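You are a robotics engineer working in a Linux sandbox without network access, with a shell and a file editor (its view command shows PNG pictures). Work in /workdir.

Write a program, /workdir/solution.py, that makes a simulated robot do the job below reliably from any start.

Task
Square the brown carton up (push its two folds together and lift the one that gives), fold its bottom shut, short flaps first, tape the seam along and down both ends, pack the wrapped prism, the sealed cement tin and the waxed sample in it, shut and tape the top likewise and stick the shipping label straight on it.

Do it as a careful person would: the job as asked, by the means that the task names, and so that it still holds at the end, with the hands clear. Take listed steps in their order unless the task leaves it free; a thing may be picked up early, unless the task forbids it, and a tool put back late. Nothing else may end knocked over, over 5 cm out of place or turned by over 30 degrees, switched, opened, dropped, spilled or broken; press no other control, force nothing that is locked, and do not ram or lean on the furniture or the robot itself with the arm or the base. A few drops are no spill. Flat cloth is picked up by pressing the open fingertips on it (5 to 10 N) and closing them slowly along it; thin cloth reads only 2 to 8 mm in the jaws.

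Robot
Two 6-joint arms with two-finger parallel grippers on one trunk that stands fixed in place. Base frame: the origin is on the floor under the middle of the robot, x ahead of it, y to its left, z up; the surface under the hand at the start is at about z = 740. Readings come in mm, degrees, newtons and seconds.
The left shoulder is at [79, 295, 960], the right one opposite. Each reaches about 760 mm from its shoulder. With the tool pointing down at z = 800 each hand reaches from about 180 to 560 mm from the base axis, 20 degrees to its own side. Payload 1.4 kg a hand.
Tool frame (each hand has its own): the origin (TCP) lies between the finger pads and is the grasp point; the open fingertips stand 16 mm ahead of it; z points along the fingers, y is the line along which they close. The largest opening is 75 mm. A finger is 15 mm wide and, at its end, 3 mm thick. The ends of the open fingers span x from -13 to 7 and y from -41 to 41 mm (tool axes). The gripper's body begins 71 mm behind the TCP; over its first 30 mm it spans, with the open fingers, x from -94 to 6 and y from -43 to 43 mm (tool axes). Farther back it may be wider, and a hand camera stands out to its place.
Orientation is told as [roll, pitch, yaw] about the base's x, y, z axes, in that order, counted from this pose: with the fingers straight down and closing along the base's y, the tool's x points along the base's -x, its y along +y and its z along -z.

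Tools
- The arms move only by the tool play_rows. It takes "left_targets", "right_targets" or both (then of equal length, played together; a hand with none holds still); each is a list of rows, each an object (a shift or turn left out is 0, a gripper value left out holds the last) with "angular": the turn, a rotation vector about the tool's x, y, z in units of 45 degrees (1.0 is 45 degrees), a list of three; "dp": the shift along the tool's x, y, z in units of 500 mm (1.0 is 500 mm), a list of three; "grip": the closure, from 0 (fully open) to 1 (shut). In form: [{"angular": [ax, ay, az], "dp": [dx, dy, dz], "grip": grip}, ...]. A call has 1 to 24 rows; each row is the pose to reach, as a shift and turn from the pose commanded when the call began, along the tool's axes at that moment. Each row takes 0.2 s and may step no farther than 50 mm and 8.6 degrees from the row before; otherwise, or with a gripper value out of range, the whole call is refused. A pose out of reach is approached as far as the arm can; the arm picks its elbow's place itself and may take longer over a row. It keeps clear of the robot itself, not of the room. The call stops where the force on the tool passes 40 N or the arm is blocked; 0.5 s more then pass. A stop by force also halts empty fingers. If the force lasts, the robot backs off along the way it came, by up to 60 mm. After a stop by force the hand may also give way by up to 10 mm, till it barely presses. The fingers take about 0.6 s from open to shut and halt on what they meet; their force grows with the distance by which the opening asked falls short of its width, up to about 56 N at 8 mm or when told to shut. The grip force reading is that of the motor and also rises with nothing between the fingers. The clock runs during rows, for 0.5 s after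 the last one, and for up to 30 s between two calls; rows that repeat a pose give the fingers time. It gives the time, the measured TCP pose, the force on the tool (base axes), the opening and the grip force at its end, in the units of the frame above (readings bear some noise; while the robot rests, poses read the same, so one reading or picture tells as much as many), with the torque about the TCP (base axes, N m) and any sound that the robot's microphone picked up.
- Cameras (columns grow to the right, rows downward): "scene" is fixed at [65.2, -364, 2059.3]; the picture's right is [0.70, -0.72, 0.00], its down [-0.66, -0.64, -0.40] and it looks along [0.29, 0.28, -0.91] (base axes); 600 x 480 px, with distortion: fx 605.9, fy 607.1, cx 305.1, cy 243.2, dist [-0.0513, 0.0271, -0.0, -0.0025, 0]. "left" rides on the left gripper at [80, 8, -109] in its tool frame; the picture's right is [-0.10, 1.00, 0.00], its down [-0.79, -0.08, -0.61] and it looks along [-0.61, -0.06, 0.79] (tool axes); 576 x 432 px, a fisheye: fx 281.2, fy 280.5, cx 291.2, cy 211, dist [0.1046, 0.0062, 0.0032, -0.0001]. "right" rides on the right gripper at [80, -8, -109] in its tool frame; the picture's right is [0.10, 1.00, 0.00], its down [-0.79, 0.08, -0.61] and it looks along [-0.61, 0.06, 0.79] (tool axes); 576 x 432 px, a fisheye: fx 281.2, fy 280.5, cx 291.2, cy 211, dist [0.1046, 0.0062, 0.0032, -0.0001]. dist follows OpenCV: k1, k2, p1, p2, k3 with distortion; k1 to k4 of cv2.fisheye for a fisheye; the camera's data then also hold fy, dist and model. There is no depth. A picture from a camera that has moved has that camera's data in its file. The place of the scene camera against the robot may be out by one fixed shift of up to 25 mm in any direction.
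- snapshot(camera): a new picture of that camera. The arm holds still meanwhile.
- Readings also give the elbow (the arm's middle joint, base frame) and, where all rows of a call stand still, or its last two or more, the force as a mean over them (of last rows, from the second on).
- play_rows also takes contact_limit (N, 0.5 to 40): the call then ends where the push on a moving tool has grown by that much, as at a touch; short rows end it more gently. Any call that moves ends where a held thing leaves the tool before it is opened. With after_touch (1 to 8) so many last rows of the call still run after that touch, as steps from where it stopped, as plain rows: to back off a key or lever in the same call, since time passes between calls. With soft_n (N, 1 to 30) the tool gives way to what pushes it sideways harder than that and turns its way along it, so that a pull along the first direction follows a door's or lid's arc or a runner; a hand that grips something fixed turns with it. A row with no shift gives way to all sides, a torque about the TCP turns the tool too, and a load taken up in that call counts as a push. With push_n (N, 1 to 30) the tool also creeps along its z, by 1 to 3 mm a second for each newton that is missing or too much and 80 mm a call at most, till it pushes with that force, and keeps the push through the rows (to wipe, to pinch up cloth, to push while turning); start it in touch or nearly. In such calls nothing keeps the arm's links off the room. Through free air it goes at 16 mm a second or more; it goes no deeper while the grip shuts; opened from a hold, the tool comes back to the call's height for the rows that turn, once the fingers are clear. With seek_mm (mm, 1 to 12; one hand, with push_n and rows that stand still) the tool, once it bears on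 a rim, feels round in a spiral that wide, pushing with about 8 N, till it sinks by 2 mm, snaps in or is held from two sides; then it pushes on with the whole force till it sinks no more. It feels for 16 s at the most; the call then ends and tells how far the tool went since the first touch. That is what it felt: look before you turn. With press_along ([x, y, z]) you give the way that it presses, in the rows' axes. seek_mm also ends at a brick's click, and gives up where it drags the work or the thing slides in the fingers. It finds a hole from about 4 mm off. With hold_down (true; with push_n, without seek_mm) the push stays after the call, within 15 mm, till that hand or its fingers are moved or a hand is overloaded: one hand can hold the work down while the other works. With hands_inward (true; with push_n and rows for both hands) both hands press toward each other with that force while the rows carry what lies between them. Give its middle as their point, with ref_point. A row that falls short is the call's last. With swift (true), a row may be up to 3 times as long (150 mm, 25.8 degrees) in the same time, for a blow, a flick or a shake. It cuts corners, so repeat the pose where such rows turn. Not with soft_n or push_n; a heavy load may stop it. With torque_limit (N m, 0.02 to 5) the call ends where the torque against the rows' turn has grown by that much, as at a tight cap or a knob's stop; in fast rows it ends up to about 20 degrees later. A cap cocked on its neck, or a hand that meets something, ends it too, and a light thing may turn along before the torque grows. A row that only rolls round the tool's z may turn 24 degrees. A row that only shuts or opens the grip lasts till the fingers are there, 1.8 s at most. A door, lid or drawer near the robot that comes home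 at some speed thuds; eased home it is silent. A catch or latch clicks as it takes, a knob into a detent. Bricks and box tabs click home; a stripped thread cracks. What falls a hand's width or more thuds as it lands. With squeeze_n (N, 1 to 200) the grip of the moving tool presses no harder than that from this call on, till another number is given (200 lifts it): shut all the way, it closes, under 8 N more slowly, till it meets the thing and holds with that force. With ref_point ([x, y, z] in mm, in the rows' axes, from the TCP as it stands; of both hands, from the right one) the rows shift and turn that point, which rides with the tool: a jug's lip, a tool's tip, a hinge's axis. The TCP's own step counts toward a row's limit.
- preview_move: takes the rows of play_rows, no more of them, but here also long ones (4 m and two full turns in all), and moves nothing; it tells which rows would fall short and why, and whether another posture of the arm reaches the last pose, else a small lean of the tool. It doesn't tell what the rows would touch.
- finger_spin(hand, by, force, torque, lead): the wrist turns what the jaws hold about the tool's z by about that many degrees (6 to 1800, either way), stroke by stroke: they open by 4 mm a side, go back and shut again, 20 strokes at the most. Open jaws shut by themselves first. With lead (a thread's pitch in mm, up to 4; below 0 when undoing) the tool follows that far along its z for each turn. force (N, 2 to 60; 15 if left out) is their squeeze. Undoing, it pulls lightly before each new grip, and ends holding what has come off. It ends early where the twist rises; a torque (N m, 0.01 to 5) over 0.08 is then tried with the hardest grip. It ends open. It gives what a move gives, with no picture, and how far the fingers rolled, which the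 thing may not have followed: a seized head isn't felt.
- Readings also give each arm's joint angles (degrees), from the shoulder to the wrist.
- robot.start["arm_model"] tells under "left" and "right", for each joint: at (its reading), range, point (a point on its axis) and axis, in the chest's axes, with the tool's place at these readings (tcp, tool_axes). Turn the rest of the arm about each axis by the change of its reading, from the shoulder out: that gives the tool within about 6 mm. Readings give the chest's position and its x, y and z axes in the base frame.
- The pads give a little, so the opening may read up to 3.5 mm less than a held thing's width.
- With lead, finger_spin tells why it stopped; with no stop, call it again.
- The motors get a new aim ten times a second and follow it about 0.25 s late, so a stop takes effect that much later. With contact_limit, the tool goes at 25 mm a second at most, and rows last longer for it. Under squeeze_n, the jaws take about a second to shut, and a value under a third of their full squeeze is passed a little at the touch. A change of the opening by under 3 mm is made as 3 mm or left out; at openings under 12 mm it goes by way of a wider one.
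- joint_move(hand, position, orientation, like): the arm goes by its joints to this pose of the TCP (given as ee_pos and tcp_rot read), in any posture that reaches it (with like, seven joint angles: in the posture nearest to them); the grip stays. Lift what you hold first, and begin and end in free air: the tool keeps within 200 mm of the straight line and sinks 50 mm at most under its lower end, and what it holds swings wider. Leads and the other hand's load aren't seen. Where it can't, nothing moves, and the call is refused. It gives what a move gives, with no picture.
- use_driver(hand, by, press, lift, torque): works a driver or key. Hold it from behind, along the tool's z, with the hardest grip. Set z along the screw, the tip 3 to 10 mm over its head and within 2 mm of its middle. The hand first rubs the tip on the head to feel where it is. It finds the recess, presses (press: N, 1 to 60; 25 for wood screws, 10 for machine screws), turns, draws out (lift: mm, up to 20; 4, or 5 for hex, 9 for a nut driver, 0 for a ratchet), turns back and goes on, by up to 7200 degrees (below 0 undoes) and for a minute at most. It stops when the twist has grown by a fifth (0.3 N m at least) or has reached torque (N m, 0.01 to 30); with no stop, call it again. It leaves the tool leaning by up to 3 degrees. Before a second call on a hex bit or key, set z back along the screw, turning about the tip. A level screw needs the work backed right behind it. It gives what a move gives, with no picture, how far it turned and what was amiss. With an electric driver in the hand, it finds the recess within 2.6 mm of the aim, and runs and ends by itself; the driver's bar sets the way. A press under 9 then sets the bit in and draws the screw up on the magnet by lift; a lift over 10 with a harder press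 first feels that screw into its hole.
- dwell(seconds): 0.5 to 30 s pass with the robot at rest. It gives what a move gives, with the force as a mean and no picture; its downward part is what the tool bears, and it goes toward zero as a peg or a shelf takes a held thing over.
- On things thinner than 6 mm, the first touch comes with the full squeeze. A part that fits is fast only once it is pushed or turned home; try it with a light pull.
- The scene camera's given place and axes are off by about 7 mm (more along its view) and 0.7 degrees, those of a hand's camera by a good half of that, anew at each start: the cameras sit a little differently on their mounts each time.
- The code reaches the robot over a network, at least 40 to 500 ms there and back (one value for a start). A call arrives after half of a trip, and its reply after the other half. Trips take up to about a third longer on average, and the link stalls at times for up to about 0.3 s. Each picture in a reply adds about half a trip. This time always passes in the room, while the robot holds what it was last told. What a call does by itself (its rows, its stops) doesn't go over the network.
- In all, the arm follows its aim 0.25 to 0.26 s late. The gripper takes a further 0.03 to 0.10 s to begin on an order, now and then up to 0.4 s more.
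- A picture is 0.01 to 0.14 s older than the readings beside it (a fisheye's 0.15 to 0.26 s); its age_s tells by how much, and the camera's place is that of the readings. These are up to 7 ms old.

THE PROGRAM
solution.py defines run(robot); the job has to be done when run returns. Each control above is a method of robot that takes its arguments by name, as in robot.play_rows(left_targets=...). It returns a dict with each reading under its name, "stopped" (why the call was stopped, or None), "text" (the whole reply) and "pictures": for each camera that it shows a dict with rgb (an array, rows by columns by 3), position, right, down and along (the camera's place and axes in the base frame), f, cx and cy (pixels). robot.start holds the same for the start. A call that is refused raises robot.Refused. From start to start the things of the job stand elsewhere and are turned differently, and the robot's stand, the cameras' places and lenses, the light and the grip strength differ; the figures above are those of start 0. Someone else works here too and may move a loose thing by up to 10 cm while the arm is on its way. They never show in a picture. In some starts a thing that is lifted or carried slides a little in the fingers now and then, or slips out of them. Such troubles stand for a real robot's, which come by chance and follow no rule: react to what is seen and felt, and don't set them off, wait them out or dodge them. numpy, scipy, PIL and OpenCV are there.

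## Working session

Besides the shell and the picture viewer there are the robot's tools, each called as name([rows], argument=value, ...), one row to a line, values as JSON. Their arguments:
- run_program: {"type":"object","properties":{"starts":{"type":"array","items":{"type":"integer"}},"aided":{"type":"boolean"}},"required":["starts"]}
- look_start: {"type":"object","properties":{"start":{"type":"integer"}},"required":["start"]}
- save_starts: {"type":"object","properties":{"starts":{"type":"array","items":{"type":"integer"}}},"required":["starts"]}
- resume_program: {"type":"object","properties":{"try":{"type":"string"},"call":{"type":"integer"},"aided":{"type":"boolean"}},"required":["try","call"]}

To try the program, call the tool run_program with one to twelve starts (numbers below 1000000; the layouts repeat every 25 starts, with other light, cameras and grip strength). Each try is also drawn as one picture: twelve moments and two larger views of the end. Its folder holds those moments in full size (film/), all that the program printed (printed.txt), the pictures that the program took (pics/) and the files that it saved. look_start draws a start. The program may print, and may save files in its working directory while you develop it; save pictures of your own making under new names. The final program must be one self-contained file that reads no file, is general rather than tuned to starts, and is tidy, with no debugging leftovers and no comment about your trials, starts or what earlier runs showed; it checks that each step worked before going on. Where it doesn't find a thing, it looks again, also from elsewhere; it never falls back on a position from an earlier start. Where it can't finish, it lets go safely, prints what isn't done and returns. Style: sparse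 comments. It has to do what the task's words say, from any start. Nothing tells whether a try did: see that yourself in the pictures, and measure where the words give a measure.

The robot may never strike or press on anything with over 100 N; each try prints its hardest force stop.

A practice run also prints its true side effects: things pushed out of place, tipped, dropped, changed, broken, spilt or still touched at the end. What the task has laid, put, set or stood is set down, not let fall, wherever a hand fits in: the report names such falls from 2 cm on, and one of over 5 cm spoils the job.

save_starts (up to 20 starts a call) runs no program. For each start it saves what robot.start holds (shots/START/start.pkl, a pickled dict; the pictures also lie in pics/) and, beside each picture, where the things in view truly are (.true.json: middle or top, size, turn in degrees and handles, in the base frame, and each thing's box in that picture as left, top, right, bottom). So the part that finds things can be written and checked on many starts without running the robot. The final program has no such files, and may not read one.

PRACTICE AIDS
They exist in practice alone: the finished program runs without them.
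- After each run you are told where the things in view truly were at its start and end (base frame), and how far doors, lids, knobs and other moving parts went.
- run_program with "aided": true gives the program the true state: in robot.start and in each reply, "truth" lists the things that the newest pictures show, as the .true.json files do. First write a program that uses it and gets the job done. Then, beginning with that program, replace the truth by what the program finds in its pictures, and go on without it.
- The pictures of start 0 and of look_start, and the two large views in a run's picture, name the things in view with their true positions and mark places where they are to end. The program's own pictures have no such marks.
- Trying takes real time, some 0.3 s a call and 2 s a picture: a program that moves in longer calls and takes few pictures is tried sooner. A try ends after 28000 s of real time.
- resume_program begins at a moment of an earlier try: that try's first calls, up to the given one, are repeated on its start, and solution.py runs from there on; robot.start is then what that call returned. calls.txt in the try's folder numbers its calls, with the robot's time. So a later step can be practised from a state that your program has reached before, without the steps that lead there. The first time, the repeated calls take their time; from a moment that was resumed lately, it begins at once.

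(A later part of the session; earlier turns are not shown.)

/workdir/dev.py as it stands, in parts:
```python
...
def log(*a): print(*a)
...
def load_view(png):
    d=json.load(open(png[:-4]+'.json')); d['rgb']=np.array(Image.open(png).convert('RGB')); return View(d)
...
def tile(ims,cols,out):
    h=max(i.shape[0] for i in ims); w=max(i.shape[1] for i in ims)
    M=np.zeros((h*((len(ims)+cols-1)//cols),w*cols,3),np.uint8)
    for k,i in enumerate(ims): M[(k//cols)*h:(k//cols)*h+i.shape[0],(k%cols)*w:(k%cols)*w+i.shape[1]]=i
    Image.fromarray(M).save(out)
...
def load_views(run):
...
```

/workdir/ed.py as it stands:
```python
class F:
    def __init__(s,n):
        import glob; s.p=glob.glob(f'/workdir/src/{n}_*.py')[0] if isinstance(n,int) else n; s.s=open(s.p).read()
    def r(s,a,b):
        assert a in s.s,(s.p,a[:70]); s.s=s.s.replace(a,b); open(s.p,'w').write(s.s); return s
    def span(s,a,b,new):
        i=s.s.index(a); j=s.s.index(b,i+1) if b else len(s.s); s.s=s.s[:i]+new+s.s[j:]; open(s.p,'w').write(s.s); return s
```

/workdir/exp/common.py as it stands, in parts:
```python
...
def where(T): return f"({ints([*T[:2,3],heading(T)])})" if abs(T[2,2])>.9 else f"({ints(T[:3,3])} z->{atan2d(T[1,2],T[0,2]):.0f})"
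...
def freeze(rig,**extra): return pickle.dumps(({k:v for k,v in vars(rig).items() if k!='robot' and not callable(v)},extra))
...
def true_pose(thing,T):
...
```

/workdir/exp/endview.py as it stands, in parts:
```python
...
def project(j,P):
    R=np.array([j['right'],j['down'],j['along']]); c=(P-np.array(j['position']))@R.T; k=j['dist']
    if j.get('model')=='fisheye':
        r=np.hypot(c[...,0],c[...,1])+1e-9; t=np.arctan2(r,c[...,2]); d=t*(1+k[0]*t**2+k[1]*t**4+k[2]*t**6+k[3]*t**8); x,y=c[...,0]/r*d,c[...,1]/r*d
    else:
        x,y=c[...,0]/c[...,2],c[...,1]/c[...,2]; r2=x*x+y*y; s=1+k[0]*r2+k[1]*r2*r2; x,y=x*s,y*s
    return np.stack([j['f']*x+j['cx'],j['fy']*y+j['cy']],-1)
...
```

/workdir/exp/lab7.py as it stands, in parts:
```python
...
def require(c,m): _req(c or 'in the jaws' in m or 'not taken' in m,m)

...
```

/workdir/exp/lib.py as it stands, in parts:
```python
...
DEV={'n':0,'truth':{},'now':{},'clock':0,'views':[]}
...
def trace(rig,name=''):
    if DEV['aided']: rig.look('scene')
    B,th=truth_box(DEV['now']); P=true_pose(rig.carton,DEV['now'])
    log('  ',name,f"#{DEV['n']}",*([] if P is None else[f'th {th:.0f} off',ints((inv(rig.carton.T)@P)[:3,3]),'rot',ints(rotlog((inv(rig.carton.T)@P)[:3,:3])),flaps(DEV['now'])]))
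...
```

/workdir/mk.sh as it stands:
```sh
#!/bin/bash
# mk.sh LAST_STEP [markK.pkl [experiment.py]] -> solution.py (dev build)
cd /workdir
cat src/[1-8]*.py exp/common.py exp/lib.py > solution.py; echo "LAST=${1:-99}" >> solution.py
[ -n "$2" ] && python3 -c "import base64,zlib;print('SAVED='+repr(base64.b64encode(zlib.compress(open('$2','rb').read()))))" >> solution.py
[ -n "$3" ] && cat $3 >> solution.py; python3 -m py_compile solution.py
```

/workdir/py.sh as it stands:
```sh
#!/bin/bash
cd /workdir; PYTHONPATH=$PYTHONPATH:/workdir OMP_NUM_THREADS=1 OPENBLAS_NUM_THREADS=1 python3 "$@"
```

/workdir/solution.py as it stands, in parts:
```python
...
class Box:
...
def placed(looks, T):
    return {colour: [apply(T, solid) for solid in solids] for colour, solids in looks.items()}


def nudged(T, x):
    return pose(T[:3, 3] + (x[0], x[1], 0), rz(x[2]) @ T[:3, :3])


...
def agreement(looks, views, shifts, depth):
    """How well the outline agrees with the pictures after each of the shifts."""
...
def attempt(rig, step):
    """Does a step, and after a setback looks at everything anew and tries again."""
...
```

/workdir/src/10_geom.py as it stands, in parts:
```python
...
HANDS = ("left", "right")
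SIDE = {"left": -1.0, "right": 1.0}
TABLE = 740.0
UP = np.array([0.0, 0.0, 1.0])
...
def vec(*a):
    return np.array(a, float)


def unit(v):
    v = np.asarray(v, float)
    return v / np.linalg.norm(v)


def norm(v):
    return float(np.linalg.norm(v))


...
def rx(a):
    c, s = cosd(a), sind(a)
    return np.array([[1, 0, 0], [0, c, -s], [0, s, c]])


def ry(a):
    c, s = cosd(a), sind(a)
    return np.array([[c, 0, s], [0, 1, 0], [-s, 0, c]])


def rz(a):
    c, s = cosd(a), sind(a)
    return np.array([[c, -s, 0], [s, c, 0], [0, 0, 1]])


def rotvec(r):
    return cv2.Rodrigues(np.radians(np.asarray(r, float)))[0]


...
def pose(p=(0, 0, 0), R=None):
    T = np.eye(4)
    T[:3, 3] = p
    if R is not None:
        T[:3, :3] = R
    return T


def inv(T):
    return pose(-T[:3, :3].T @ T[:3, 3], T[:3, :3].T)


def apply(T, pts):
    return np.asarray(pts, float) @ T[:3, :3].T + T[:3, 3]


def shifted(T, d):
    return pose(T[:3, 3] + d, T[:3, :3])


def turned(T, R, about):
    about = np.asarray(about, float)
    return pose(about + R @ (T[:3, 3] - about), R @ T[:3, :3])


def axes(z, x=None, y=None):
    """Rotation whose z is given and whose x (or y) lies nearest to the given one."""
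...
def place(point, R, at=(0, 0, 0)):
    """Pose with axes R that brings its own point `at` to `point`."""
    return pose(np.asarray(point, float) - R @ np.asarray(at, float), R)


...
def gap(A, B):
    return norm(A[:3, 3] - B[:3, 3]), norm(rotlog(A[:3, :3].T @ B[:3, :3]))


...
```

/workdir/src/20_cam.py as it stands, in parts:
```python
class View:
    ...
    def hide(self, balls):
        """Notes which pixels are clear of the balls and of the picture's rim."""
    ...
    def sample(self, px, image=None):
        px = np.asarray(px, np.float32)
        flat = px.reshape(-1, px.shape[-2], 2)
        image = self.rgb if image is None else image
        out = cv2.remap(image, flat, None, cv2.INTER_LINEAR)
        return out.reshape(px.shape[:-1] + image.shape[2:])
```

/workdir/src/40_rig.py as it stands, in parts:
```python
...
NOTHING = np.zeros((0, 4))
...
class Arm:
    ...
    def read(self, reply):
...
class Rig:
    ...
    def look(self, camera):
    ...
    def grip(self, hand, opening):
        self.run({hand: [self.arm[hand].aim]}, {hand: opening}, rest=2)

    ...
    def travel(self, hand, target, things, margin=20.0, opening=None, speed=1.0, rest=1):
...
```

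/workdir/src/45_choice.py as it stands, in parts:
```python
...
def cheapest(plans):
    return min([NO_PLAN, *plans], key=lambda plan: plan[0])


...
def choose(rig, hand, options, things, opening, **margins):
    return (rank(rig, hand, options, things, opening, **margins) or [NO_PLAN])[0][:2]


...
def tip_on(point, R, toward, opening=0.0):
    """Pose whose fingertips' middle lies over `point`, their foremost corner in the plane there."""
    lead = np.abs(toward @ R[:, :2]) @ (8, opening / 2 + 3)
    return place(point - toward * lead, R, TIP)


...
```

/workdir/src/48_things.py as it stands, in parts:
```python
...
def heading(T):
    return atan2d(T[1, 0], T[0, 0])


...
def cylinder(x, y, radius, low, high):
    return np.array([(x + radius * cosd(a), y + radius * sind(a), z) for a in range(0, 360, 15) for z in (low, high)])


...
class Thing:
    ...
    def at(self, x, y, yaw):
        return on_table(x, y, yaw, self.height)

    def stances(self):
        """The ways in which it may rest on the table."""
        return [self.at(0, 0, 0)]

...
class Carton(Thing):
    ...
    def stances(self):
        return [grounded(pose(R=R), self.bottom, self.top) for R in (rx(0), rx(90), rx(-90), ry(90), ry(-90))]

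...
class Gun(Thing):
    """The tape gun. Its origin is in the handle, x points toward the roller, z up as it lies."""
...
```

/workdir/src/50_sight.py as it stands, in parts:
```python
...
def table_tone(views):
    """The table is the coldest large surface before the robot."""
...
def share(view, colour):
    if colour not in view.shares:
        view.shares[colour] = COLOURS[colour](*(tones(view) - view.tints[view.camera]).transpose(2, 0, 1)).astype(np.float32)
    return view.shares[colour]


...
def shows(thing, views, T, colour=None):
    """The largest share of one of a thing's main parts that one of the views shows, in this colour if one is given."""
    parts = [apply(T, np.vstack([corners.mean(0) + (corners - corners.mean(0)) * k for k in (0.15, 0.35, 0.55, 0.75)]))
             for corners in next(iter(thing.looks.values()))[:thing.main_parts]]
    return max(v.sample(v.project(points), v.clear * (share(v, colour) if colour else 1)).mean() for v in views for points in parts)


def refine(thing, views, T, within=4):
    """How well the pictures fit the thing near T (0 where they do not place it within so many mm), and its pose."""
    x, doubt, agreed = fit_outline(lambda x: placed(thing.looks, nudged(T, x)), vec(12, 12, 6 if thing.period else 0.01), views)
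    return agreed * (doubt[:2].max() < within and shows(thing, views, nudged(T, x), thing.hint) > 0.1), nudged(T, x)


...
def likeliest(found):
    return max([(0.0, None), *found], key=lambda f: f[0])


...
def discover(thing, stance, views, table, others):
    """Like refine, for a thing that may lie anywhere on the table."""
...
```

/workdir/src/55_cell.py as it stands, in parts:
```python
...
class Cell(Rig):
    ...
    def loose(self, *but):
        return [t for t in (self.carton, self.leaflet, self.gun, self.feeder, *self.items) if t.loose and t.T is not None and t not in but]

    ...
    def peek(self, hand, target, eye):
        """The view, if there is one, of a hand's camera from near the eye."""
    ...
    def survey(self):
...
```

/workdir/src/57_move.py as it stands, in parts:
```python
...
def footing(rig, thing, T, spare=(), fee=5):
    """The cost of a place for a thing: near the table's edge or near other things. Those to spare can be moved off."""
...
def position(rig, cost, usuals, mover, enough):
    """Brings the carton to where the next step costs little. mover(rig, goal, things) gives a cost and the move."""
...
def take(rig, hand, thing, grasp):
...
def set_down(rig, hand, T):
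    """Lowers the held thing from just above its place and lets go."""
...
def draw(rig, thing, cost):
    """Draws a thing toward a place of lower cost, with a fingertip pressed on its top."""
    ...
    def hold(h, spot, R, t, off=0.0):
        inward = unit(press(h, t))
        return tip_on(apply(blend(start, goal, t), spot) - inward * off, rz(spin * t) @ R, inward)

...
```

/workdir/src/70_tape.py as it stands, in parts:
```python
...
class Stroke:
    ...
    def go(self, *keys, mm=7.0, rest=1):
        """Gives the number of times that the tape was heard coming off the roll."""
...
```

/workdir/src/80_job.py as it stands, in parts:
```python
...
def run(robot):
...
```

View /workdir/v/a.png

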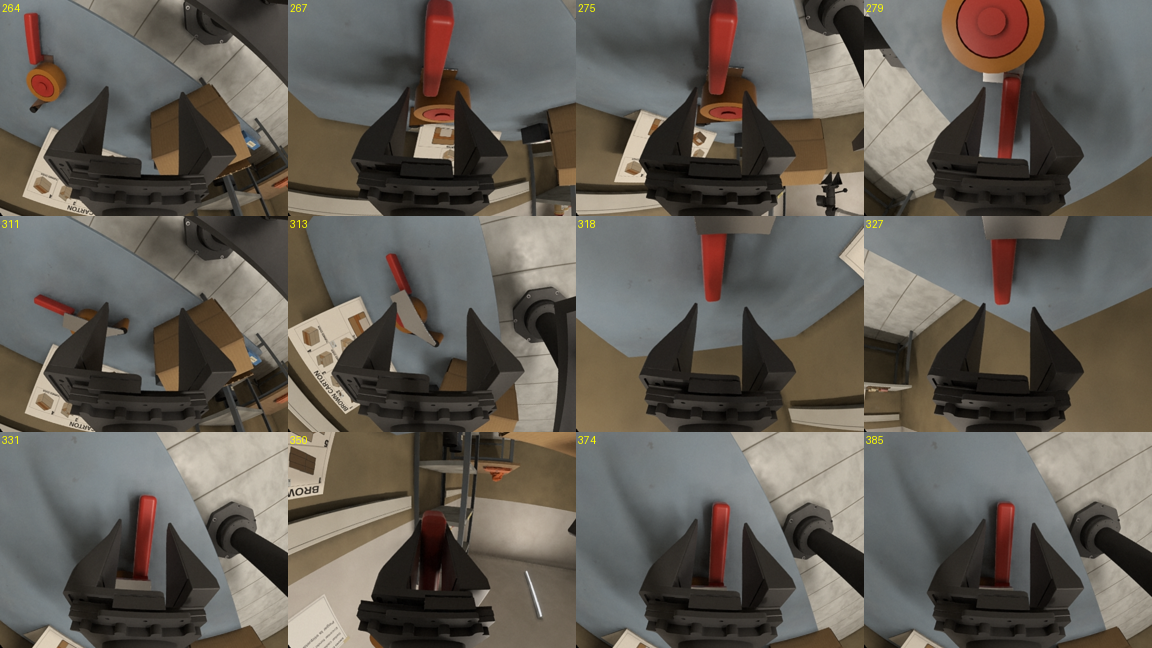

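```bash
cd /workdir
cat src/50_sight.py
```

```text
def ramp(value, low, high):
    return np.clip((value - low) / (high - low), 0, 1)


# From a pixel's warmth (red over blue), green and light, all as logs against the table's, to its share of a colour.
COLOURS = {
    "table": lambda w, g, l: ramp(np.abs(w), 0.14, 0.07) * ramp(l, -0.6, -0.45) * ramp(l, 0.4, 0.25),
    "card": lambda w, g, l: ramp(w, 0.08, 0.66) * ramp(np.abs(g - 0.06), 0.22, 0.14),
    "red": lambda w, g, l: ramp(g, 0, -0.3),
    "yellow": lambda w, g, l: ramp(g, 0.17, 0.3),
    "blue": lambda w, g, l: ramp(w, -0.02, -0.36),
    "warm": lambda w, g, l: ramp(w, 0.03, 0.2),
    "white": lambda w, g, l: ramp(l, -0.1, 0.35) * ramp(w, 0.6, 0.4),
    "paper": lambda w, g, l: ramp(w, 0.62, 0.34) * ramp(w, 0.04, 0.14) * ramp(l, -0.25, 0),
    "dark": lambda w, g, l: ramp(l, -0.12, -0.42) * ramp(np.abs(w - 0.1), 0.25, 0.12),
}


def tones(view):
    r, g, b = np.log(cv2.GaussianBlur(view.rgb.astype(np.float32), (0, 0), 0.7) + 8).transpose(2, 0, 1)
    return np.dstack([r - b, g - (r + b) / 2, (r + g + b) / 3])


def level_grid(z, step):
    x, y = np.meshgrid(np.arange(150.0, 1100, step), np.arange(-1000.0, 800, step), indexing="ij")
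    return np.dstack([x, y, np.full_like(x, z)])


def table_tone(views):
    """The table is the coldest large surface before the robot."""
    points, found = level_grid(TABLE, 8)[26:80, 65:170], []
    for view in views:
        px = view.project(points)
        found.append(view.sample(px, tones(view))[view.sample(px, view.clear) > 0.9])
    found = np.vstack(found)
    found = found[found[:, 2] > np.median(found[:, 2]) - 0.25]
    return np.median(found[np.abs(found[:, 0] - np.percentile(found[:, 0], 18)) < 0.06], 0)


def share(view, colour):
    if colour not in view.shares:
        view.shares[colour] = COLOURS[colour](*(tones(view) - view.tints[view.camera]).transpose(2, 0, 1)).astype(np.float32)
    return view.shares[colour]


def clear_of(view, things, margin=0):
    """Which pixels are clear of the robot and, by so many pixels, of the things."""
    clear = view.clear.copy()
    for solid in (apply(thing.T, solid) for thing in things for solid in sum(thing.looks.values(), [])):
        if apply(inv(view.T), solid)[:, 2].min() > 0:
            cv2.fillConvexPoly(clear, cv2.convexHull(view.project((solid + solid[:, None]) / 2).reshape(-1, 2).astype(np.int32)), 0)
    return cv2.erode(clear, np.ones((2 * margin + 1,) * 2, np.uint8))


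def past(views, thing, others):
    """The views without the other things that may hide the thing, or be taken for it."""
    views = [copy.copy(view) for view in views]
    for view in views:
        far = {t: norm(apply(t.T, t.middle) - view.T[:3, 3]) for t in (thing, *others) if t.T is not None}
        view.clear = clear_of(view, [t for t in others if t.hint == thing.hint or far[t] < far.get(thing, 0)], 1)
    return views


def level_map(views, colour, z, others=()):
    """The share of a colour all over a level plane, leaving out the other things."""
    grid = level_grid(z, 5)
    total, weight = np.zeros((2, *grid.shape[:2]), np.float32)
    for view in views:
        px, sight = view.project(grid), grid - view.T[:3, 3]
        seen = view.sample(px, clear_of(view, others)) * (-sight[..., 2] > 0.5 * np.linalg.norm(sight, axis=-1))
        total += view.sample(px, share(view, colour)) * seen
        weight += seen
    return grid, total / np.maximum(weight, 1)


def table_outline(views, known):
    """The convex hull of what is seen of the table top, and of points known to lie on it."""
    grid, table = level_map(views, "table", TABLE)
    count, labels, stats, _ = cv2.connectedComponentsWithStats(
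        cv2.morphologyEx((table > 0.55).astype(np.uint8), cv2.MORPH_OPEN, cv2.getStructuringElement(cv2.MORPH_ELLIPSE, (7, 7))))
    large = [k for k in range(1, count) if stats[k, 4] > 0.04 * stats[1:, 4].max()]
    return cv2.convexHull(np.vstack([grid[np.isin(labels, large)], *known])[:, :2].astype(np.float32))


def silhouette(solids, eye, step):
    """Points on the outline of convex solids as seen from the eye, as weights of their corners, and the normals there."""
    corners = np.vstack(solids) - eye
    local = corners @ axes(corners.mean(0), x=(1, 0.3, 0.1))
    weights, normals, cones, first = [], [], [], 0
    for solid in solids if local[:, 2].min() > 15 else []:
        own = local[first:first + len(solid)]
        a = first + cv2.convexHull((1000 * own[:, :2] / own[:, 2:]).astype(np.float32), returnPoints=False)[:, 0]
        b, first = np.roll(a, -1), first + len(solid)
        n = np.cross(corners[b], corners[a])
        cones.append(n / (np.linalg.norm(n, axis=1)[:, None] + 1e-9))
        run = np.r_[0, np.cumsum(np.linalg.norm(n, axis=1) / np.linalg.norm(corners[a], axis=1))]
        edge, t = np.divmod(np.interp(np.arange(step / 2, run[-1], step), run, np.arange(len(run))), 1)
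        edge, pick = edge.astype(int), np.eye(len(corners))
        weights.append(pick[a[edge]] * (1 - t[:, None]) + pick[b[edge]] * t[:, None])
        normals.append(cones[-1][edge])
    weights, normals = np.vstack([np.zeros((0, len(corners))), *weights]), np.vstack([np.zeros((0, 3)), *normals])
    free = np.ones(len(weights), bool)
    for cone, off in itertools.product(cones, (0.3, 5)):
        free &= ((weights @ corners + off * normals) @ cone.T).max(1) > 0
    return weights[free], normals[free]


def edges(view, colour, points, normals, reach):
    """Searches so far (mm) along the normals for where a colour ends: which points show, which have an edge, and how far out."""
    pixel = max(0.6, norm(points.mean(0) - view.T[:3, 3]) / view.f[0])
    steps = np.arange(-6 - round(2 * reach / pixel), 7 + round(2 * reach / pixel)) * pixel / 2
    lines = view.project(points[:, None] + normals[:, None] * steps[:, None])
    own, clear = view.sample(lines, share(view, colour)), view.sample(lines, view.clear) > 0.9
    fits = clear[:, :-12] & clear[:, 12:] & (np.maximum(own[:, :-12], own[:, 3:-9]) > 0.65) & (own[:, 12:] < 0.4)
    slope = (own[:, 4:-8] - own[:, 8:-4]) * fits
    peak = np.abs(np.arange(slope.shape[1]) - slope.argmax(1)[:, None]) <= 3
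    weight = np.maximum(slope, 0) ** 2 * peak + 1e-12
    return clear[:, len(steps) // 2], slope.max(1) > 0.15, weight @ steps[6:-6] / weight.sum(1)


def traced(looks, views, reach, step=8.0):
    """For each view and colour: the outline's weights, the edges found, their normals, and how many points show."""
    for view, (colour, solids) in itertools.product(views, looks.items()):
        weights, normals = silhouette(solids, view.T[:3, 3], step)
        if len(weights):
            points = weights @ np.vstack(solids)
            shown, good, out = edges(view, colour, points, normals, reach)
            yield view, colour, weights[good], (points + normals * out[:, None])[good], normals[good], (shown | good).sum()


def placed(looks, T):
    return {colour: [apply(T, solid) for solid in solids] for colour, solids in looks.items()}


def nudged(T, x):
    return pose(T[:3, 3] + (x[0], x[1], 0), rz(x[2]) @ T[:3, :3])


def robust_fit(misfit, x, scale, weight, rounds=2):
    """Gauss-Newton steps on Cauchy-weighted misfits, with a unit prior on x. Also gives the doubt that is left."""
    for _ in range(rounds):
        r = misfit(x)
        J = np.column_stack([(misfit(x + d * 1e-3) - r) / 1e-3 for d in np.eye(len(x))])
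        step = np.zeros(len(x))
        for _ in range(6):
            w = weight ** 2 / (1 + ((r + J @ step) / scale) ** 2)
            spread = np.linalg.inv(J.T @ (J * w[:, None]) + np.eye(len(x)))
            step = -spread @ (J.T @ (w * r) + x)
        x = x + step
    return x, np.sqrt(np.diag(spread))


def fit_outline(shape, doubt, views, reaches=(12, 8, 5, 4)):
    """Fits the numbers that shape() takes to the pictures. Also gives their doubt and the share of the outline that agrees."""
    def misfit(x):
        corners = {colour: np.vstack(solids) for colour, solids in shape(x * doubt).items()}
        return np.concatenate([[0]] + [((w @ corners[colour] - p) * n).sum(1) for _, colour, w, p, n, _ in found])

    x = np.zeros(len(doubt))
    for reach in reaches:
        found = list(traced(shape(x * doubt), views, reach))
        x, left = robust_fit(misfit, x, reach / 2.5, 0.25, 1)
    return x * doubt, left * doubt, (np.abs(misfit(x)) < 3.5).sum() / (4 + sum(f[-1] for f in found))


def agreement(looks, views, shifts, depth):
    """How well the outline agrees with the pictures after each of the shifts."""
    total, count = np.zeros(len(shifts)), 1
    for view, (colour, solids) in itertools.product(views, looks.items()):
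        weights, normals = silhouette(solids, view.T[:3, 3], np.ptp(np.vstack(solids), axis=0).max() / 12)
        if len(weights):
            inner, outer = (view.project(weights @ np.vstack(solids) + side * depth * normals + shifts[:, None]) for side in (-1, 1))
            own = share(view, colour)
            value = view.sample(inner, own) * (1 - view.sample(outer, own)) * view.sample(outer, view.clear) - view.sample(inner, share(view, "table"))
            total += (value * view.sample(inner, view.clear)).sum(1)
            count += len(weights)
    return total / count


def sweep(thing, views, T, reach, turn):
    """The best pose on a coarse grid round T."""
    corners = np.vstack(sum(thing.looks.values(), []))
    size, middle = np.ptp(corners, axis=0), (corners.min(0) + corners.max(0)) / 2
    step = 12.0 if size[1] > 125 else 7.0
    line = np.arange(-(reach // step), reach // step + 1) * step
    shifts = np.array([(x, y, 0) for x in line for y in line if math.hypot(x, y) <= reach])
    turns = np.linspace(-turn, turn, 1 + 2 * math.ceil(turn * size.max() / step / 130)) if thing.period else [0]
    best = (-math.inf, T)
    for P in (turned(T, rz(a), apply(T, middle)) for a in turns):
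        values = agreement(placed(thing.looks, P), views, shifts, 0.75 * step)
        if values.max() > best[0]:
            best = (values.max(), shifted(P, shifts[values.argmax()]))
    return best


def shows(thing, views, T, colour=None):
    """The largest share of one of a thing's main parts that one of the views shows, in this colour if one is given."""
    parts = [apply(T, np.vstack([corners.mean(0) + (corners - corners.mean(0)) * k for k in (0.15, 0.35, 0.55, 0.75)]))
             for corners in next(iter(thing.looks.values()))[:thing.main_parts]]
    return max(v.sample(v.project(points), v.clear * (share(v, colour) if colour else 1)).mean() for v in views for points in parts)


def refine(thing, views, T, within=4):
    """How well the pictures fit the thing near T (0 where they do not place it within so many mm), and its pose."""
    x, doubt, agreed = fit_outline(lambda x: placed(thing.looks, nudged(T, x)), vec(12, 12, 6 if thing.period else 0.01), views)
    return agreed * (doubt[:2].max() < within and shows(thing, views, nudged(T, x), thing.hint) > 0.1), nudged(T, x)


def track(thing, views, T):
    """Like refine, for a thing that may have been shifted."""
    near = refine(thing, views, T)
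    if near[0] > 0.66:
        return near
    far = refine(thing, views, sweep(thing, views, T, 130, 45)[1])
    return far if far[0] > near[0] + 0.05 else near


def likeliest(found):
    return max([(0.0, None), *found], key=lambda f: f[0])


def corner_of(blank, views):
    """How far the lying carton stands open, where it lay or else nearby."""
    def fit(corner, T):
        x, _, agreed = fit_outline(lambda x: placed(blank.solids(corner and max(6, corner + x[3])), nudged(T, x)), vec(10, 10, 4, 8), views)
        return agreed + 0.06 * (corner == 0), corner and max(6, corner + x[3])

    for reach in (0, 150):
        score, corner = max(fit(a, sweep(Blank(a), views, blank.T, reach, 45)[1] if reach else blank.T) for a in (0, 20, 40, 55, 70, 85))
        if score > 0.6:
            return corner
    return blank.corner


def discover(thing, stance, views, table, others):
    """Like refine, for a thing that may lie anywhere on the table."""
    corners = apply(stance, np.vstack(next(iter(thing.looks.values()))))
    size, middle = np.ptp(corners, axis=0), (corners.min(0) + corners.max(0)) / 2
    grid, hint = level_map(views, thing.hint, middle[2], others)
    on_top = cv2.fillConvexPoly(np.zeros(hint.shape, np.uint8), ((table[:, 0] - grid[0, 0, :2]) / 5)[:, ::-1].astype(np.int32), 1)
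    hint, found = cv2.GaussianBlur(hint * on_top, (0, 0), size[:2].min() / 15), []
    for _ in range(5):
        seed = grid[np.unravel_index(hint.argmax(), hint.shape)]
        if hint.max() > 0.04:
            T = place(seed, rz(-90), middle) @ stance
            best = sorted(views, key=lambda v: -shows(thing, [v], T) - 0.2 * (not v.fisheye))
            found.append(sweep(thing, best[:2], T, 20 + size.max() / 4, thing.period / 2))
        hint *= np.linalg.norm(grid - seed, axis=-1) > 30 + size.max() / 3
    return likeliest(refine(thing, views, T) for _, T in sorted(found, key=lambda f: -f[0])[:3])
```

```bash
cd /workdir && cat > /tmp/g.py <<'EOF'
exec(open('/workdir/dev.py').read())
R='runs/152_start155/pics/'
def V(n,cam):
    v=load_view(R+f'{n}_{cam}.png'); v.camera=cam; v.T=v.told; v.hide(NOTHING); v.tints={cam:table_tone([v])}; return v
ims=[]
G=pose((380,-639,769),rz(37))
x,y=np.meshgrid(np.arange(-100,280,1.),np.arange(90,-130,-1.))
for n,c in((518,'right'),(516,'scene'),(313,'right')):
    try: v=V(n,c)
    except FileNotFoundError: print(sorted(os.listdir(R))[-12:]); continue
    px=v.project(apply(G,np.dstack([x,y,x*0+25])))
    a=cv2.remap(v.rgb,px.astype(np.float32),None,cv2.INTER_CUBIC)
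    b=np.dstack([v.sample(px,share(v,k)) for k in('red','card','table')])
    ims+=[a,(b*255).astype(np.uint8)]
tile(ims,2,'v/a.png')
EOF
./py.sh /tmp/g.py
```

```text
['507_right.json', '507_right.png', '513_scene.json', '513_scene.png', '514_left.json', '514_left.png', '515_right.json', '515_right.png', '517_scene.json', '517_scene.png', '518_right.json', '518_right.png']
```

View /workdir/v/a.png

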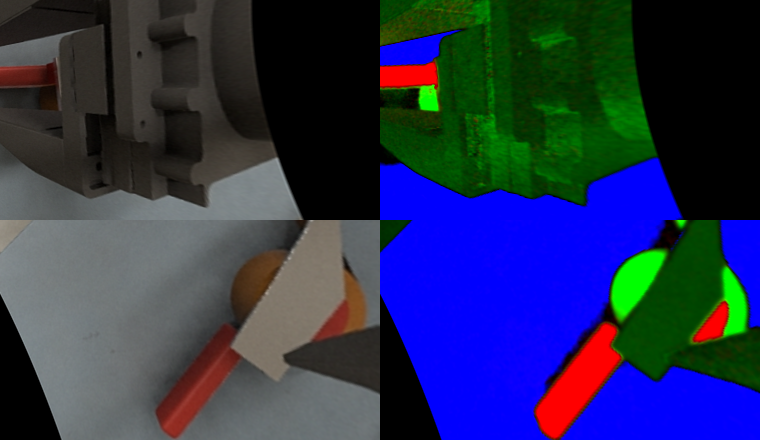

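```bash
cd /workdir && cat > /tmp/e.py <<'EOF'
from ed import F
F(48).r('''    """The tape gun. Its origin is in the handle, x points toward the roller, z up as it lies."""''','''    """The tape gun. Its origin is in the handle, x points toward the roller, z out of the roll's bare side, which belongs on top."""''')
F(48).r('''cylinder(128, 26, 38, 24, 25)]}''','''cylinder(128, 26, 38, 24, 25)], "card": [cylinder(128, 26, 55, -24, 24)]}''')
F(48).r('''    def fills(self, opening):
        """Leaning jaws''','''    def stances(self):
        return [self.at(0, 0, 0), self.at(0, 0, 0) @ pose(-UP * 2, rx(180))]

    def fills(self, opening):
        """Leaning jaws''')
F(55).r('''    def review(self):''','''    def check_gun(self, views):
        """Unless the gun's red hub shows, it may have fallen on its other side; that takes a closer look."""
        gun = self.gun
        hub, (x, y, z) = apply(gun.T, cylinder(*gun.crown[:2], 25, 24, 25)), apply(gun.T, gun.middle)
        if max(view.sample(view.project(hub), view.clear * share(view, "red")).mean() for view in views) < 0.6:
            views = self.peek(HANDS[int(y < 0)], (x, y, z), vec(x - 150, y, TABLE + 380)) or views
            gun.T = likeliest([(0.45, gun.T)] + [discover(gun, S, views, self.table, self.loose(gun)) for S in gun.stances()])[1]
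            log("   gun closer", where(gun.T), round(gun.T[2, 2]))  # dev

    def review(self):''')
F(55).r('''            self.tin_end = -SIDE[self.packer]
''','''            self.tin_end = -SIDE[self.packer]
        elif self.gun.handled:
            self.check_gun(views)
''')
F(48).r('''T, loose, height, period, middle, main_parts = None, True, 0, 360, vec(0, 0, 0), 1''','''T, loose, handled, height, period, middle, main_parts = None, True, False, 0, 360, vec(0, 0, 0), 1''')
F(57).r('''    thing.loose = False
''','''    thing.loose, thing.handled = False, True
''')
F(57).r('''    tips = [tip_on(apply(thing.T, thing.crown) - unit(pull) * 6,''','''    crown = apply(thing.T, thing.crown * (1, 1, thing.T[2, 2]))
    tips = [tip_on(crown - unit(pull) * 6,''')
F(70).r('''def return_gun(rig):
    """Brings the gun to its place, in stages if the wrist cannot turn it at once."""
    gun = rig.gun
''','''def swivel(flip, angle):
    """A hold near the end of the gun's handle, with the fingers at this angle to it."""
    return place((-30, 0, 0), ry(angle) @ axes((1, 0, 0), y=(0, flip, 0)), (-3, 0, 0))


def reared(T, rise):
    """The pose of the lying gun once its handle has been raised about the roller's end."""
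    return turned(T, rotvec(np.cross(UP, T[:3, 0]) * rise), apply(T, (248, 0, 0)) - UP * 25)


def turn_gun_over(rig):
    """Rears the gun on its roller, letting it swivel in a light grip, and lays it down on its other side."""
    gun, things, dice, side = rig.gun, rig.things(rig.gun), rig.dice(), round(rig.gun.T[2, 2])
    places = [gun.at(*dice.normal((*gun.home[:2, 3], heading(gun.home)), (90, 90, 70))) for _ in range(300)]
    places = [(footing(rig, gun, T) + np.dot(gap(T, gun.home), (0.03, 0.06)), T) for T in places]

    def rising(flip, tilt, top, count):
        return [reared(gun.T, 90 * t) @ swivel(flip, side * (90 - tilt - (90 - tilt + top) * t)) for t in np.linspace(0, 1, count)]

    def sinking(flip, tilt, top, T, count):
        """Till the roller must have met the table, the hand keeps its lean."""
        return [reared(T, rise) @ swivel(flip, -side * (90 - rise - np.interp(rise, (0, 35), (tilt, 55 - top)))) for rise in np.linspace(70, 0, count)]

    def plan(hand, flip, top):
        up = choose(rig, hand, [(0, rising(flip, tilt, top, 5), tilt) for tilt in (20, 0, 35, -20)], things, 48, least=4)
        options = [(cost, sinking(flip, tilt, top, T, 5), (tilt, top, T)) for cost, T in places if cost + up[0] < math.inf for tilt in (25, 0)]
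        down = choose(rig, hand, options, things, 48)
        return up[0] + down[0], (hand, flip, up[1], down[1])

    cost, way = cheapest(itertools.starmap(plan, itertools.product(HANDS, (1, -1), (10, 30, 50))))
    if cost == math.inf:
        return draw(rig, gun, lambda T: gap(T, gun.home)[0] / 5)
    hand, flip, tilt, (_, top, goal) = way
    log("turn over", hand, flip, tilt, top, where(gun.T), "to", where(goal), round(cost))  # dev
    arm, up, down = rig.arm[hand], rising(flip, tilt, top, 30), sinking(flip, *way[3], 24)
    take(rig, hand, gun, inv(gun.T) @ up[0])
    arm.hold(gun)
    rig.grip(hand, arm.opening - 1.8)
    rig.run({hand: up}, push={hand: [UP * force for force in np.linspace(2, -2, len(up))]})
    rig.grip(hand, 0)
    trace(rig, f"reared {arm.opening}"); rig.look(hand)  # dev
    require(gun.fills(arm.opening), "the tape gun has slipped out of the fingers")
    arm.hold(gun, swivel(flip, -side * top))
    try:
        rig.go(hand, shifted(up[-1], UP * 30), mm=10)
        rig.travel(hand, down[0], things, speed=0.6)
    finally:
        arm.hold(gun)
    trace(rig, "leant"); rig.look(hand)  # dev
    rig.run({hand: down}, push={hand: [UP * force for force in np.linspace(4, -2, len(down))]})
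    arm.hold(gun, inv(goal) @ down[-1])
    set_down(rig, hand, goal)
    rig.survey()


def right_gun(rig):
    for _ in range(3):
        if rig.gun.T[2, 2] < 0.9:
            turn_gun_over(rig)
    require(rig.gun.T[2, 2] > 0.9, "the tape gun lies on its wrong side")


def return_gun(rig):
    """Brings the gun to its place, in stages if the wrist cannot turn it at once."""
    right_gun(rig)
    gun = rig.gun
''')
F(70).r('''    carton, right = rig.carton, rig.arm["right"]
    position(''','''    carton, right = rig.carton, rig.arm["right"]
    right_gun(rig)
    position(''')
EOF
PYTHONPATH=. python3 /tmp/e.py; grep -n "^def rank" -A32 src/45_choice.py | head -48; grep -n "def rig_of" -A7 dev.py
cat > exp/gunsee.py <<'EOF'
exec(open('/workdir/dev.py').read())
class Old(Gun): looks={'red':Gun.looks['red']}
rows={}
for run in('151_start152','151_start142','141_start120','138_start113'):
    for v in load_views(run)[20::3]:
        t=v.truth.get('red tape gun')
        if not t or abs(t['centre'][2]-769)>1: continue
        P=true_pose(Gun(),v.truth)
        if shows(Gun(),[v],P)<.35: continue
        r=[]
        for g in(Old(),Gun()):
            s,T=refine(g,[v],P); r+=[s,*gap(T,P)]
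        rows.setdefault(v.camera+(' near' if norm(v.T[:3,3]-P[:3,3])<260 else ''),[]).append(r)
np.set_printoptions(precision=2)
for k,r in rows.items(): print(k,len(r),'old/new score,mm,deg: p10',np.percentile(r,10,0),'med',np.median(r,0),'p90',np.percentile(r,90,0))
R='runs/152_start155/pics/'
table=np.array([[(150,-950)],[(1000,-950)],[(1000,500)],[(150,500)]],np.float32)
for n in(264,311,313,368,370,422,424,487,501,515):
    v=load_view(R+f'{n}_right.png'); v.camera='right'; v.T=v.told; v.hide(NOTHING); v.tints={'right':table_tone([v])}
    print(n,[(round(s,2),T is not None and where(T)) for S in Gun().stances() for s,T in[discover(Gun(),S,[v],table,[])]])
EOF
timeout 560 ./py.sh exp/gunsee.py | sed 's/np.float64//g'
```

```text
15:def rank(rig, hand, options, things, opening, count=1, clear=15.0, least=2.0):
16-    """The best of the options (cost, poses, value). A pose may come with things of its own, which it may touch."""
17-    arm, ranked = rig.arm[hand], []
18-    for cost, poses, value in options:
19-        joints, steps, worst = [], [], 0.0
20-        for step in poses:
21-            steps.append(step if isinstance(step, tuple) else (step, []))
22-            q, spare = arm.solve(steps[-1][0])
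23-            if spare < 2 or (joints and np.abs(q - joints[-1]).max() > 75):
24-                break
25-            joints.append(q)
26-            worst = max(worst, strain(q, spare))
27-        else:
28-            ranked.append((cost + worst, len(ranked), joints, steps, value))
29-    best = []
30-    for cost, _, joints, steps, value in sorted(ranked):
31-        if len(best) == count and cost >= best[-1][0]:
32-            break
33-        tight = clear
34-        for q, (T, touched) in zip(joints, steps):
35-            balls = arm.balls(q, opening)
36-            relief = np.maximum(0, clear + 2 - 0.13 * np.linalg.norm((balls[:, :3] - apply(T, TIP)) @ T[:3, ::2], axis=1))
37-            tight = min(tight, room(balls, list(things) + TRUNK), room(balls - np.outer(relief, (0, 0, 0, 1)), touched + [TABLE_TOP]))
38-            if tight < least or not rig.unfolded(hand, q):
39-                break
40-        else:
41-            best = sorted(best + [(cost + (clear - tight) ** 2 / 4, value, joints)], key=lambda b: b[0])[:count]
42-    return best
43-
44-
45-def choose(rig, hand, options, things, opening, **margins):
46-    return (rank(rig, hand, options, things, opening, **margins) or [NO_PLAN])[0][:2]
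47-
68:def rig_of(v):
69-    rig=Cell(FakeRobot(20)); thaw(rig,v.state); return rig
70-
71-def state(n,k=None):
72-    rig=Cell(FakeRobot(20)); thaw(rig,open(f'/workdir/lay/{n}.pkl' if k is None else f'/tmp/st_{n}_{k}.pkl' if isinstance(n,int) else f'/workdir/runs/{n}/mark{k}.pkl','rb').read()); return rig
73-def plan_view(rig,title='',S=3.5):
74-    im=np.full((int(800/S),int(1400/S),3),255,np.uint8); P=lambda p:np.array([(650-p[...,1])/S,(900-p[...,0])/S]).T.astype(np.int32)
75-    for x in range(200,900,100): cv2.line(im,P(vec(x,650)),P(vec(x,-750)),(215,215,215) if x!=500 else (150,150,150))
scene 43 old/new score,mm,deg: p10 [0.86 1.17 0.27 0.89 0.37 0.01] med [0.91 2.24 0.7  0.91 1.54 0.08] p90 [0.94 4.29 0.82 0.94 4.62 0.46]
right near 14 old/new score,mm,deg: p10 [0.23 1.38 0.09 0.66 1.49 0.1 ] med [0.84 3.87 0.3  0.74 4.31 0.4 ] p90 [0.89 7.37 0.61 0.86 7.67 0.7 ]
left 9 old/new score,mm,deg: p10 [0. 0. 0. 0. 0. 0.] med [0. 0. 0. 0. 0. 0.] p90 [0.   7.1  1.33 0.   6.73 0.97]
right 7 old/new score,mm,deg: p10 [0.66 2.99 0.05 0.64 2.74 0.22] med [0.96 4.36 0.12 0.91 3.86 0.32] p90 [0.96 8.13 0.94 0.93 8.02 0.67]
264 [((0.9), '(378 -705 12)'), ((0.44), '(376 -697 31)')]
311 [((0.22), '(528 -631 69)'), ((0.41), '(521 -632 88)')]
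313 [((0.38), '(530 -641 70)'), ((0.51), '(521 -639 88)')]
368 [((0.49), '(363 -681 23)'), ((0.58), '(361 -675 43)')]
370 [((0.46), '(362 -693 28)'), ((0.61), '(357 -684 45)')]
422 [((0.48), '(359 -688 23)'), ((0.58), '(355 -681 42)')]
424 [((0.46), '(356 -698 27)'), ((0.6), '(351 -689 45)')]
487 [((0.45), '(323 -693 18)'), ((0.52), '(320 -688 38)')]
501 [((0.45), '(307 -670 8)'), ((0.53), '(315 -684 37)')]
515 [((0.46), '(308 -681 15)'), ((0.53), '(308 -679 36)')]
```

```bash
cd /workdir && cat > /tmp/e.py <<'EOF'
from ed import F
F(48).r('''    def body(self, T=None):
        return [Box(self.T if T is None else T, *box) for box in self.boxes]
''','''    def outline(self, T):
        """Its solids by colour, at the pose T."""
        return placed(self.looks, T)

    def body(self, T=None):
        return [Box(self.T if T is None else T, *box) for box in self.boxes]
''')
F(48).r('''@ pose(-UP * 2, rx(180))]
''','''@ pose(-UP * 2, rx(180))]

    def outline(self, T):
        """On its other side, its plate hides the hub."""
        return placed(self.looks if T[2, 2] > 0 else {**self.looks, "red": self.looks["red"][:1]}, T)
''')
F(50).r('''def placed(looks, T):
    return {colour: [apply(T, solid) for solid in solids] for colour, solids in looks.items()}


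''','')
F(48).r('''def flap_frame(B, end''','''def placed(looks, T):
    return {colour: [apply(T, solid) for solid in solids] for colour, solids in looks.items()}


def flap_frame(B, end''')
F(50).r('agreement(placed(thing.looks, P),','agreement(thing.outline(P),')
F(50).r('lambda x: placed(thing.looks, nudged(T, x))','lambda x: thing.outline(nudged(T, x))')
F(55).r('''        if max(view.sample(view.project(hub)''','''        if gun.T[2, 2] < 0 or max(view.sample(view.project(hub)''')
EOF
PYTHONPATH=. python3 /tmp/e.py; sed -i "s/^for run in('151_start152'.*/for run in():/" exp/gunsee.py; ./py.sh exp/gunsee.py | sed 's/np.float64//g'
cat > exp/e_flip.py <<'EOF'
def gunlog(rig,note):
    rig.look('scene'); t=DEV['truth'].get('red tape gun'); log(note,where(rig.gun.T),round(rig.gun.T[2,2]),'true',t and (t['centre'],t['yaw'],t.get('handles')),f"#{DEV['n']}")
def main(rig):
    gun=rig.gun; S=gun.stances(); gun.stances=lambda:S; gunlog(rig,'start')
    del gun.stances; at=Gun.at; st=Gun.stances; Gun.stances=lambda s:S; Gun.at=lambda s,*a:at(s,*a)@pose(-UP*2,rx(180))
    turn_gun_over(rig); Gun.at=at; Gun.stances=st; gunlog(rig,'flipped')
    open('flipped.pkl','wb').write(freeze(rig,k=5,n=DEV['n']))
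    attempt(rig,right_gun); gunlog(rig,'righted')
EOF
grep "^== 5" runs/151_start146/log.txt; ./mk.sh 5 runs/151_start146/mark5.pkl exp/e_flip.py
```

```text
264 [((0.9), '(378 -705 12)'), ((0.64), '(388 -705 -166)')]
311 [((0.22), '(528 -631 69)'), ((0.53), '(521 -632 88)')]
313 [((0.38), '(530 -641 70)'), ((0.66), '(521 -639 88)')]
368 [((0.49), '(363 -681 23)'), ((0.76), '(361 -675 43)')]
370 [((0.46), '(362 -693 28)'), ((0.76), '(357 -684 45)')]
422 [((0.48), '(359 -688 23)'), ((0.75), '(355 -681 42)')]
424 [((0.46), '(356 -698 27)'), ((0.76), '(350 -689 45)')]
487 [((0.45), '(323 -693 18)'), ((0.69), '(321 -688 38)')]
501 [((0.45), '(307 -670 8)'), ((0.71), '(315 -684 37)')]
515 [((0.46), '(308 -681 15)'), ((0.7), '(308 -679 36)')]
== 5 taping the bottom #326 t689 cpu173 th 90 - - 45 -/- - - -
```

resume_program(try="151_start146", call=326, aided=true)

```text
start 146: the program ran to its end; ended at 690 s after 1 calls; force stops 0; side effects: none; picture: runs/153_start146/film.png
truly, at the start (base frame, mm): brown carton middle [467.0, -141.0, 742.0], turned -103.0 degrees; wrapped prism middle [320.0, 113.0, 760.0], turned 85.0 degrees; brown carton inside top [424.0, -132.0, 818.0], turned -103.0 degrees; sealed cement tin middle [401.0, 42.0, 760.0], turned -87.0 degrees; waxed sample middle [513.0, 201.0, 760.0], turned 108.0 degrees; shipping label middle [539.0, 83.0, 815.0], turned -87.0 degrees; brown carton front bottom flap middle [380.0, -122.0, 742.0], turned to 0.0 degrees (shut 90.0, open 0.0); brown carton left bottom flap middle [392.0, -88.0, 748.0], turned to 0.0 degrees (shut 90.0, open 0.0); brown carton back bottom flap middle [347.0, -268.0, 751.0], turned to 0.0 degrees (shut 90.0, open 0.0); brown carton left wall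 middle [475.0, -107.0, 748.0], turned to 2.0 degrees (shut 90.0, open 0.0); brown carton back wall middle [434.0, -288.0, 751.0], turned to 178.0 degrees (shut 90.0, open 0.0); label feeder middle [565.0, 84.0, 777.0], turned -87.0 degrees; brown carton left top flap middle [558.0, -126.0, 748.0], turned to 0.0 degrees (shut 90.0, open 0.0); brown carton front top flap middle [554.0, -161.0, 742.0], turned to 0.0 degrees (shut 90.0, open 0.0); brown carton back top flap middle [521.0, -307.0, 751.0], turned to 0.0 degrees (shut 90.0, open 0.0)
truly, at the end (base frame, mm): brown carton middle [426.0, -191.0, 866.0], turned -30.0 degrees; wrapped prism middle [350.0, 331.0, 760.0], turned 75.0 degrees; brown carton inside top [463.0, -125.0, 911.0], turned -30.0 degrees; sealed cement tin middle [433.0, 274.0, 760.0], turned -83.0 degrees; waxed sample middle [513.0, 201.0, 760.0], turned 108.0 degrees; shipping label middle [539.0, 83.0, 815.0], turned -87.0 degrees; red tape gun middle [482.0, -536.0, 769.0], turned 13.0 degrees; brown carton front bottom flap middle [439.0, -168.0, 944.0], turned to 44.8 degrees (shut 90.0, open 0.0)
truly, parts that move: brown carton front bottom flap turns from 90 (shut) to 0 (open) degrees: 0 at the start, -0.5 to 79.5 on the way, 44.8 at the end; brown carton left bottom flap turns from 90 (shut) to 0 (open) degrees: 0 at the start, 0 to 135.9 on the way, 87.5 at the end; brown carton back bottom flap turns from 90 (shut) to 0 (open) degrees: 0 at the start, -3.2 to 80.1 on the way, 40.8 at the end; brown carton left wall turns from 90 (shut) to 0 (open) degrees: 2 at the start, 2 to 135 on the way, 88.9 at the end; brown carton back wall turns from 90 (shut) to 0 (open) degrees: 178 at the start, 45 to 178 on the way, 91.1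 at the end; brown carton left top flap turns from 90 (shut) to 0 (open) degrees: 0 at the start, 0 to 3.2 on the way, 1.1 at the end; brown carton front top flap turns from 90 (shut) to 0 (open) degrees: 0 at the start, 0 to 2.3 on the way, 0.7 at the end; brown carton back top flap turns from 90 (shut) to 0 (open) degrees: 0 at the start, 0 to 1 on the way, 0.8 at the end
```

```bash
cd /workdir && R=$(ls -d runs/* | sort -V | tail -1); echo $R; cut -c1-200 $R/log.txt | head -40
```

```text
runs/153_start146
e "solution.py", line 504, in look
    dev_view(self, view)  # dev
    ~~~~~~~~^^^^^^^^^^^^
  File "solution.py", line 3192, in dev_view
    DEV['views'].append({**{k:x for k,x in vars(view).items() if k!='rgb'},'shares':{},'clear':(view.clear*255).astype(np.uint8),'n':DEV['n'],'truth':DEV['now'],'step':DEV['step'],'state':freeze(rig)}
                                                                                                                                                                                            ~~~~~~^^^^^
  File "solution.py", line 3145, in freeze
    def freeze(rig,**extra): return pickle.dumps(({k:v for k,v in vars(rig).items() if k!='robot' and not callable(v)},extra))
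                                    ~~~~~~~~~~~~^^^^^^^^^^^^^^^^^^^^^^^^^^^^^^^^^^^^^^^^^^^^^^^^^^^^^^^^^^^^^^^^^^^^^^^^^^^^^^
AttributeError: Can't get local object 'main.<locals>.<lambda>'
```

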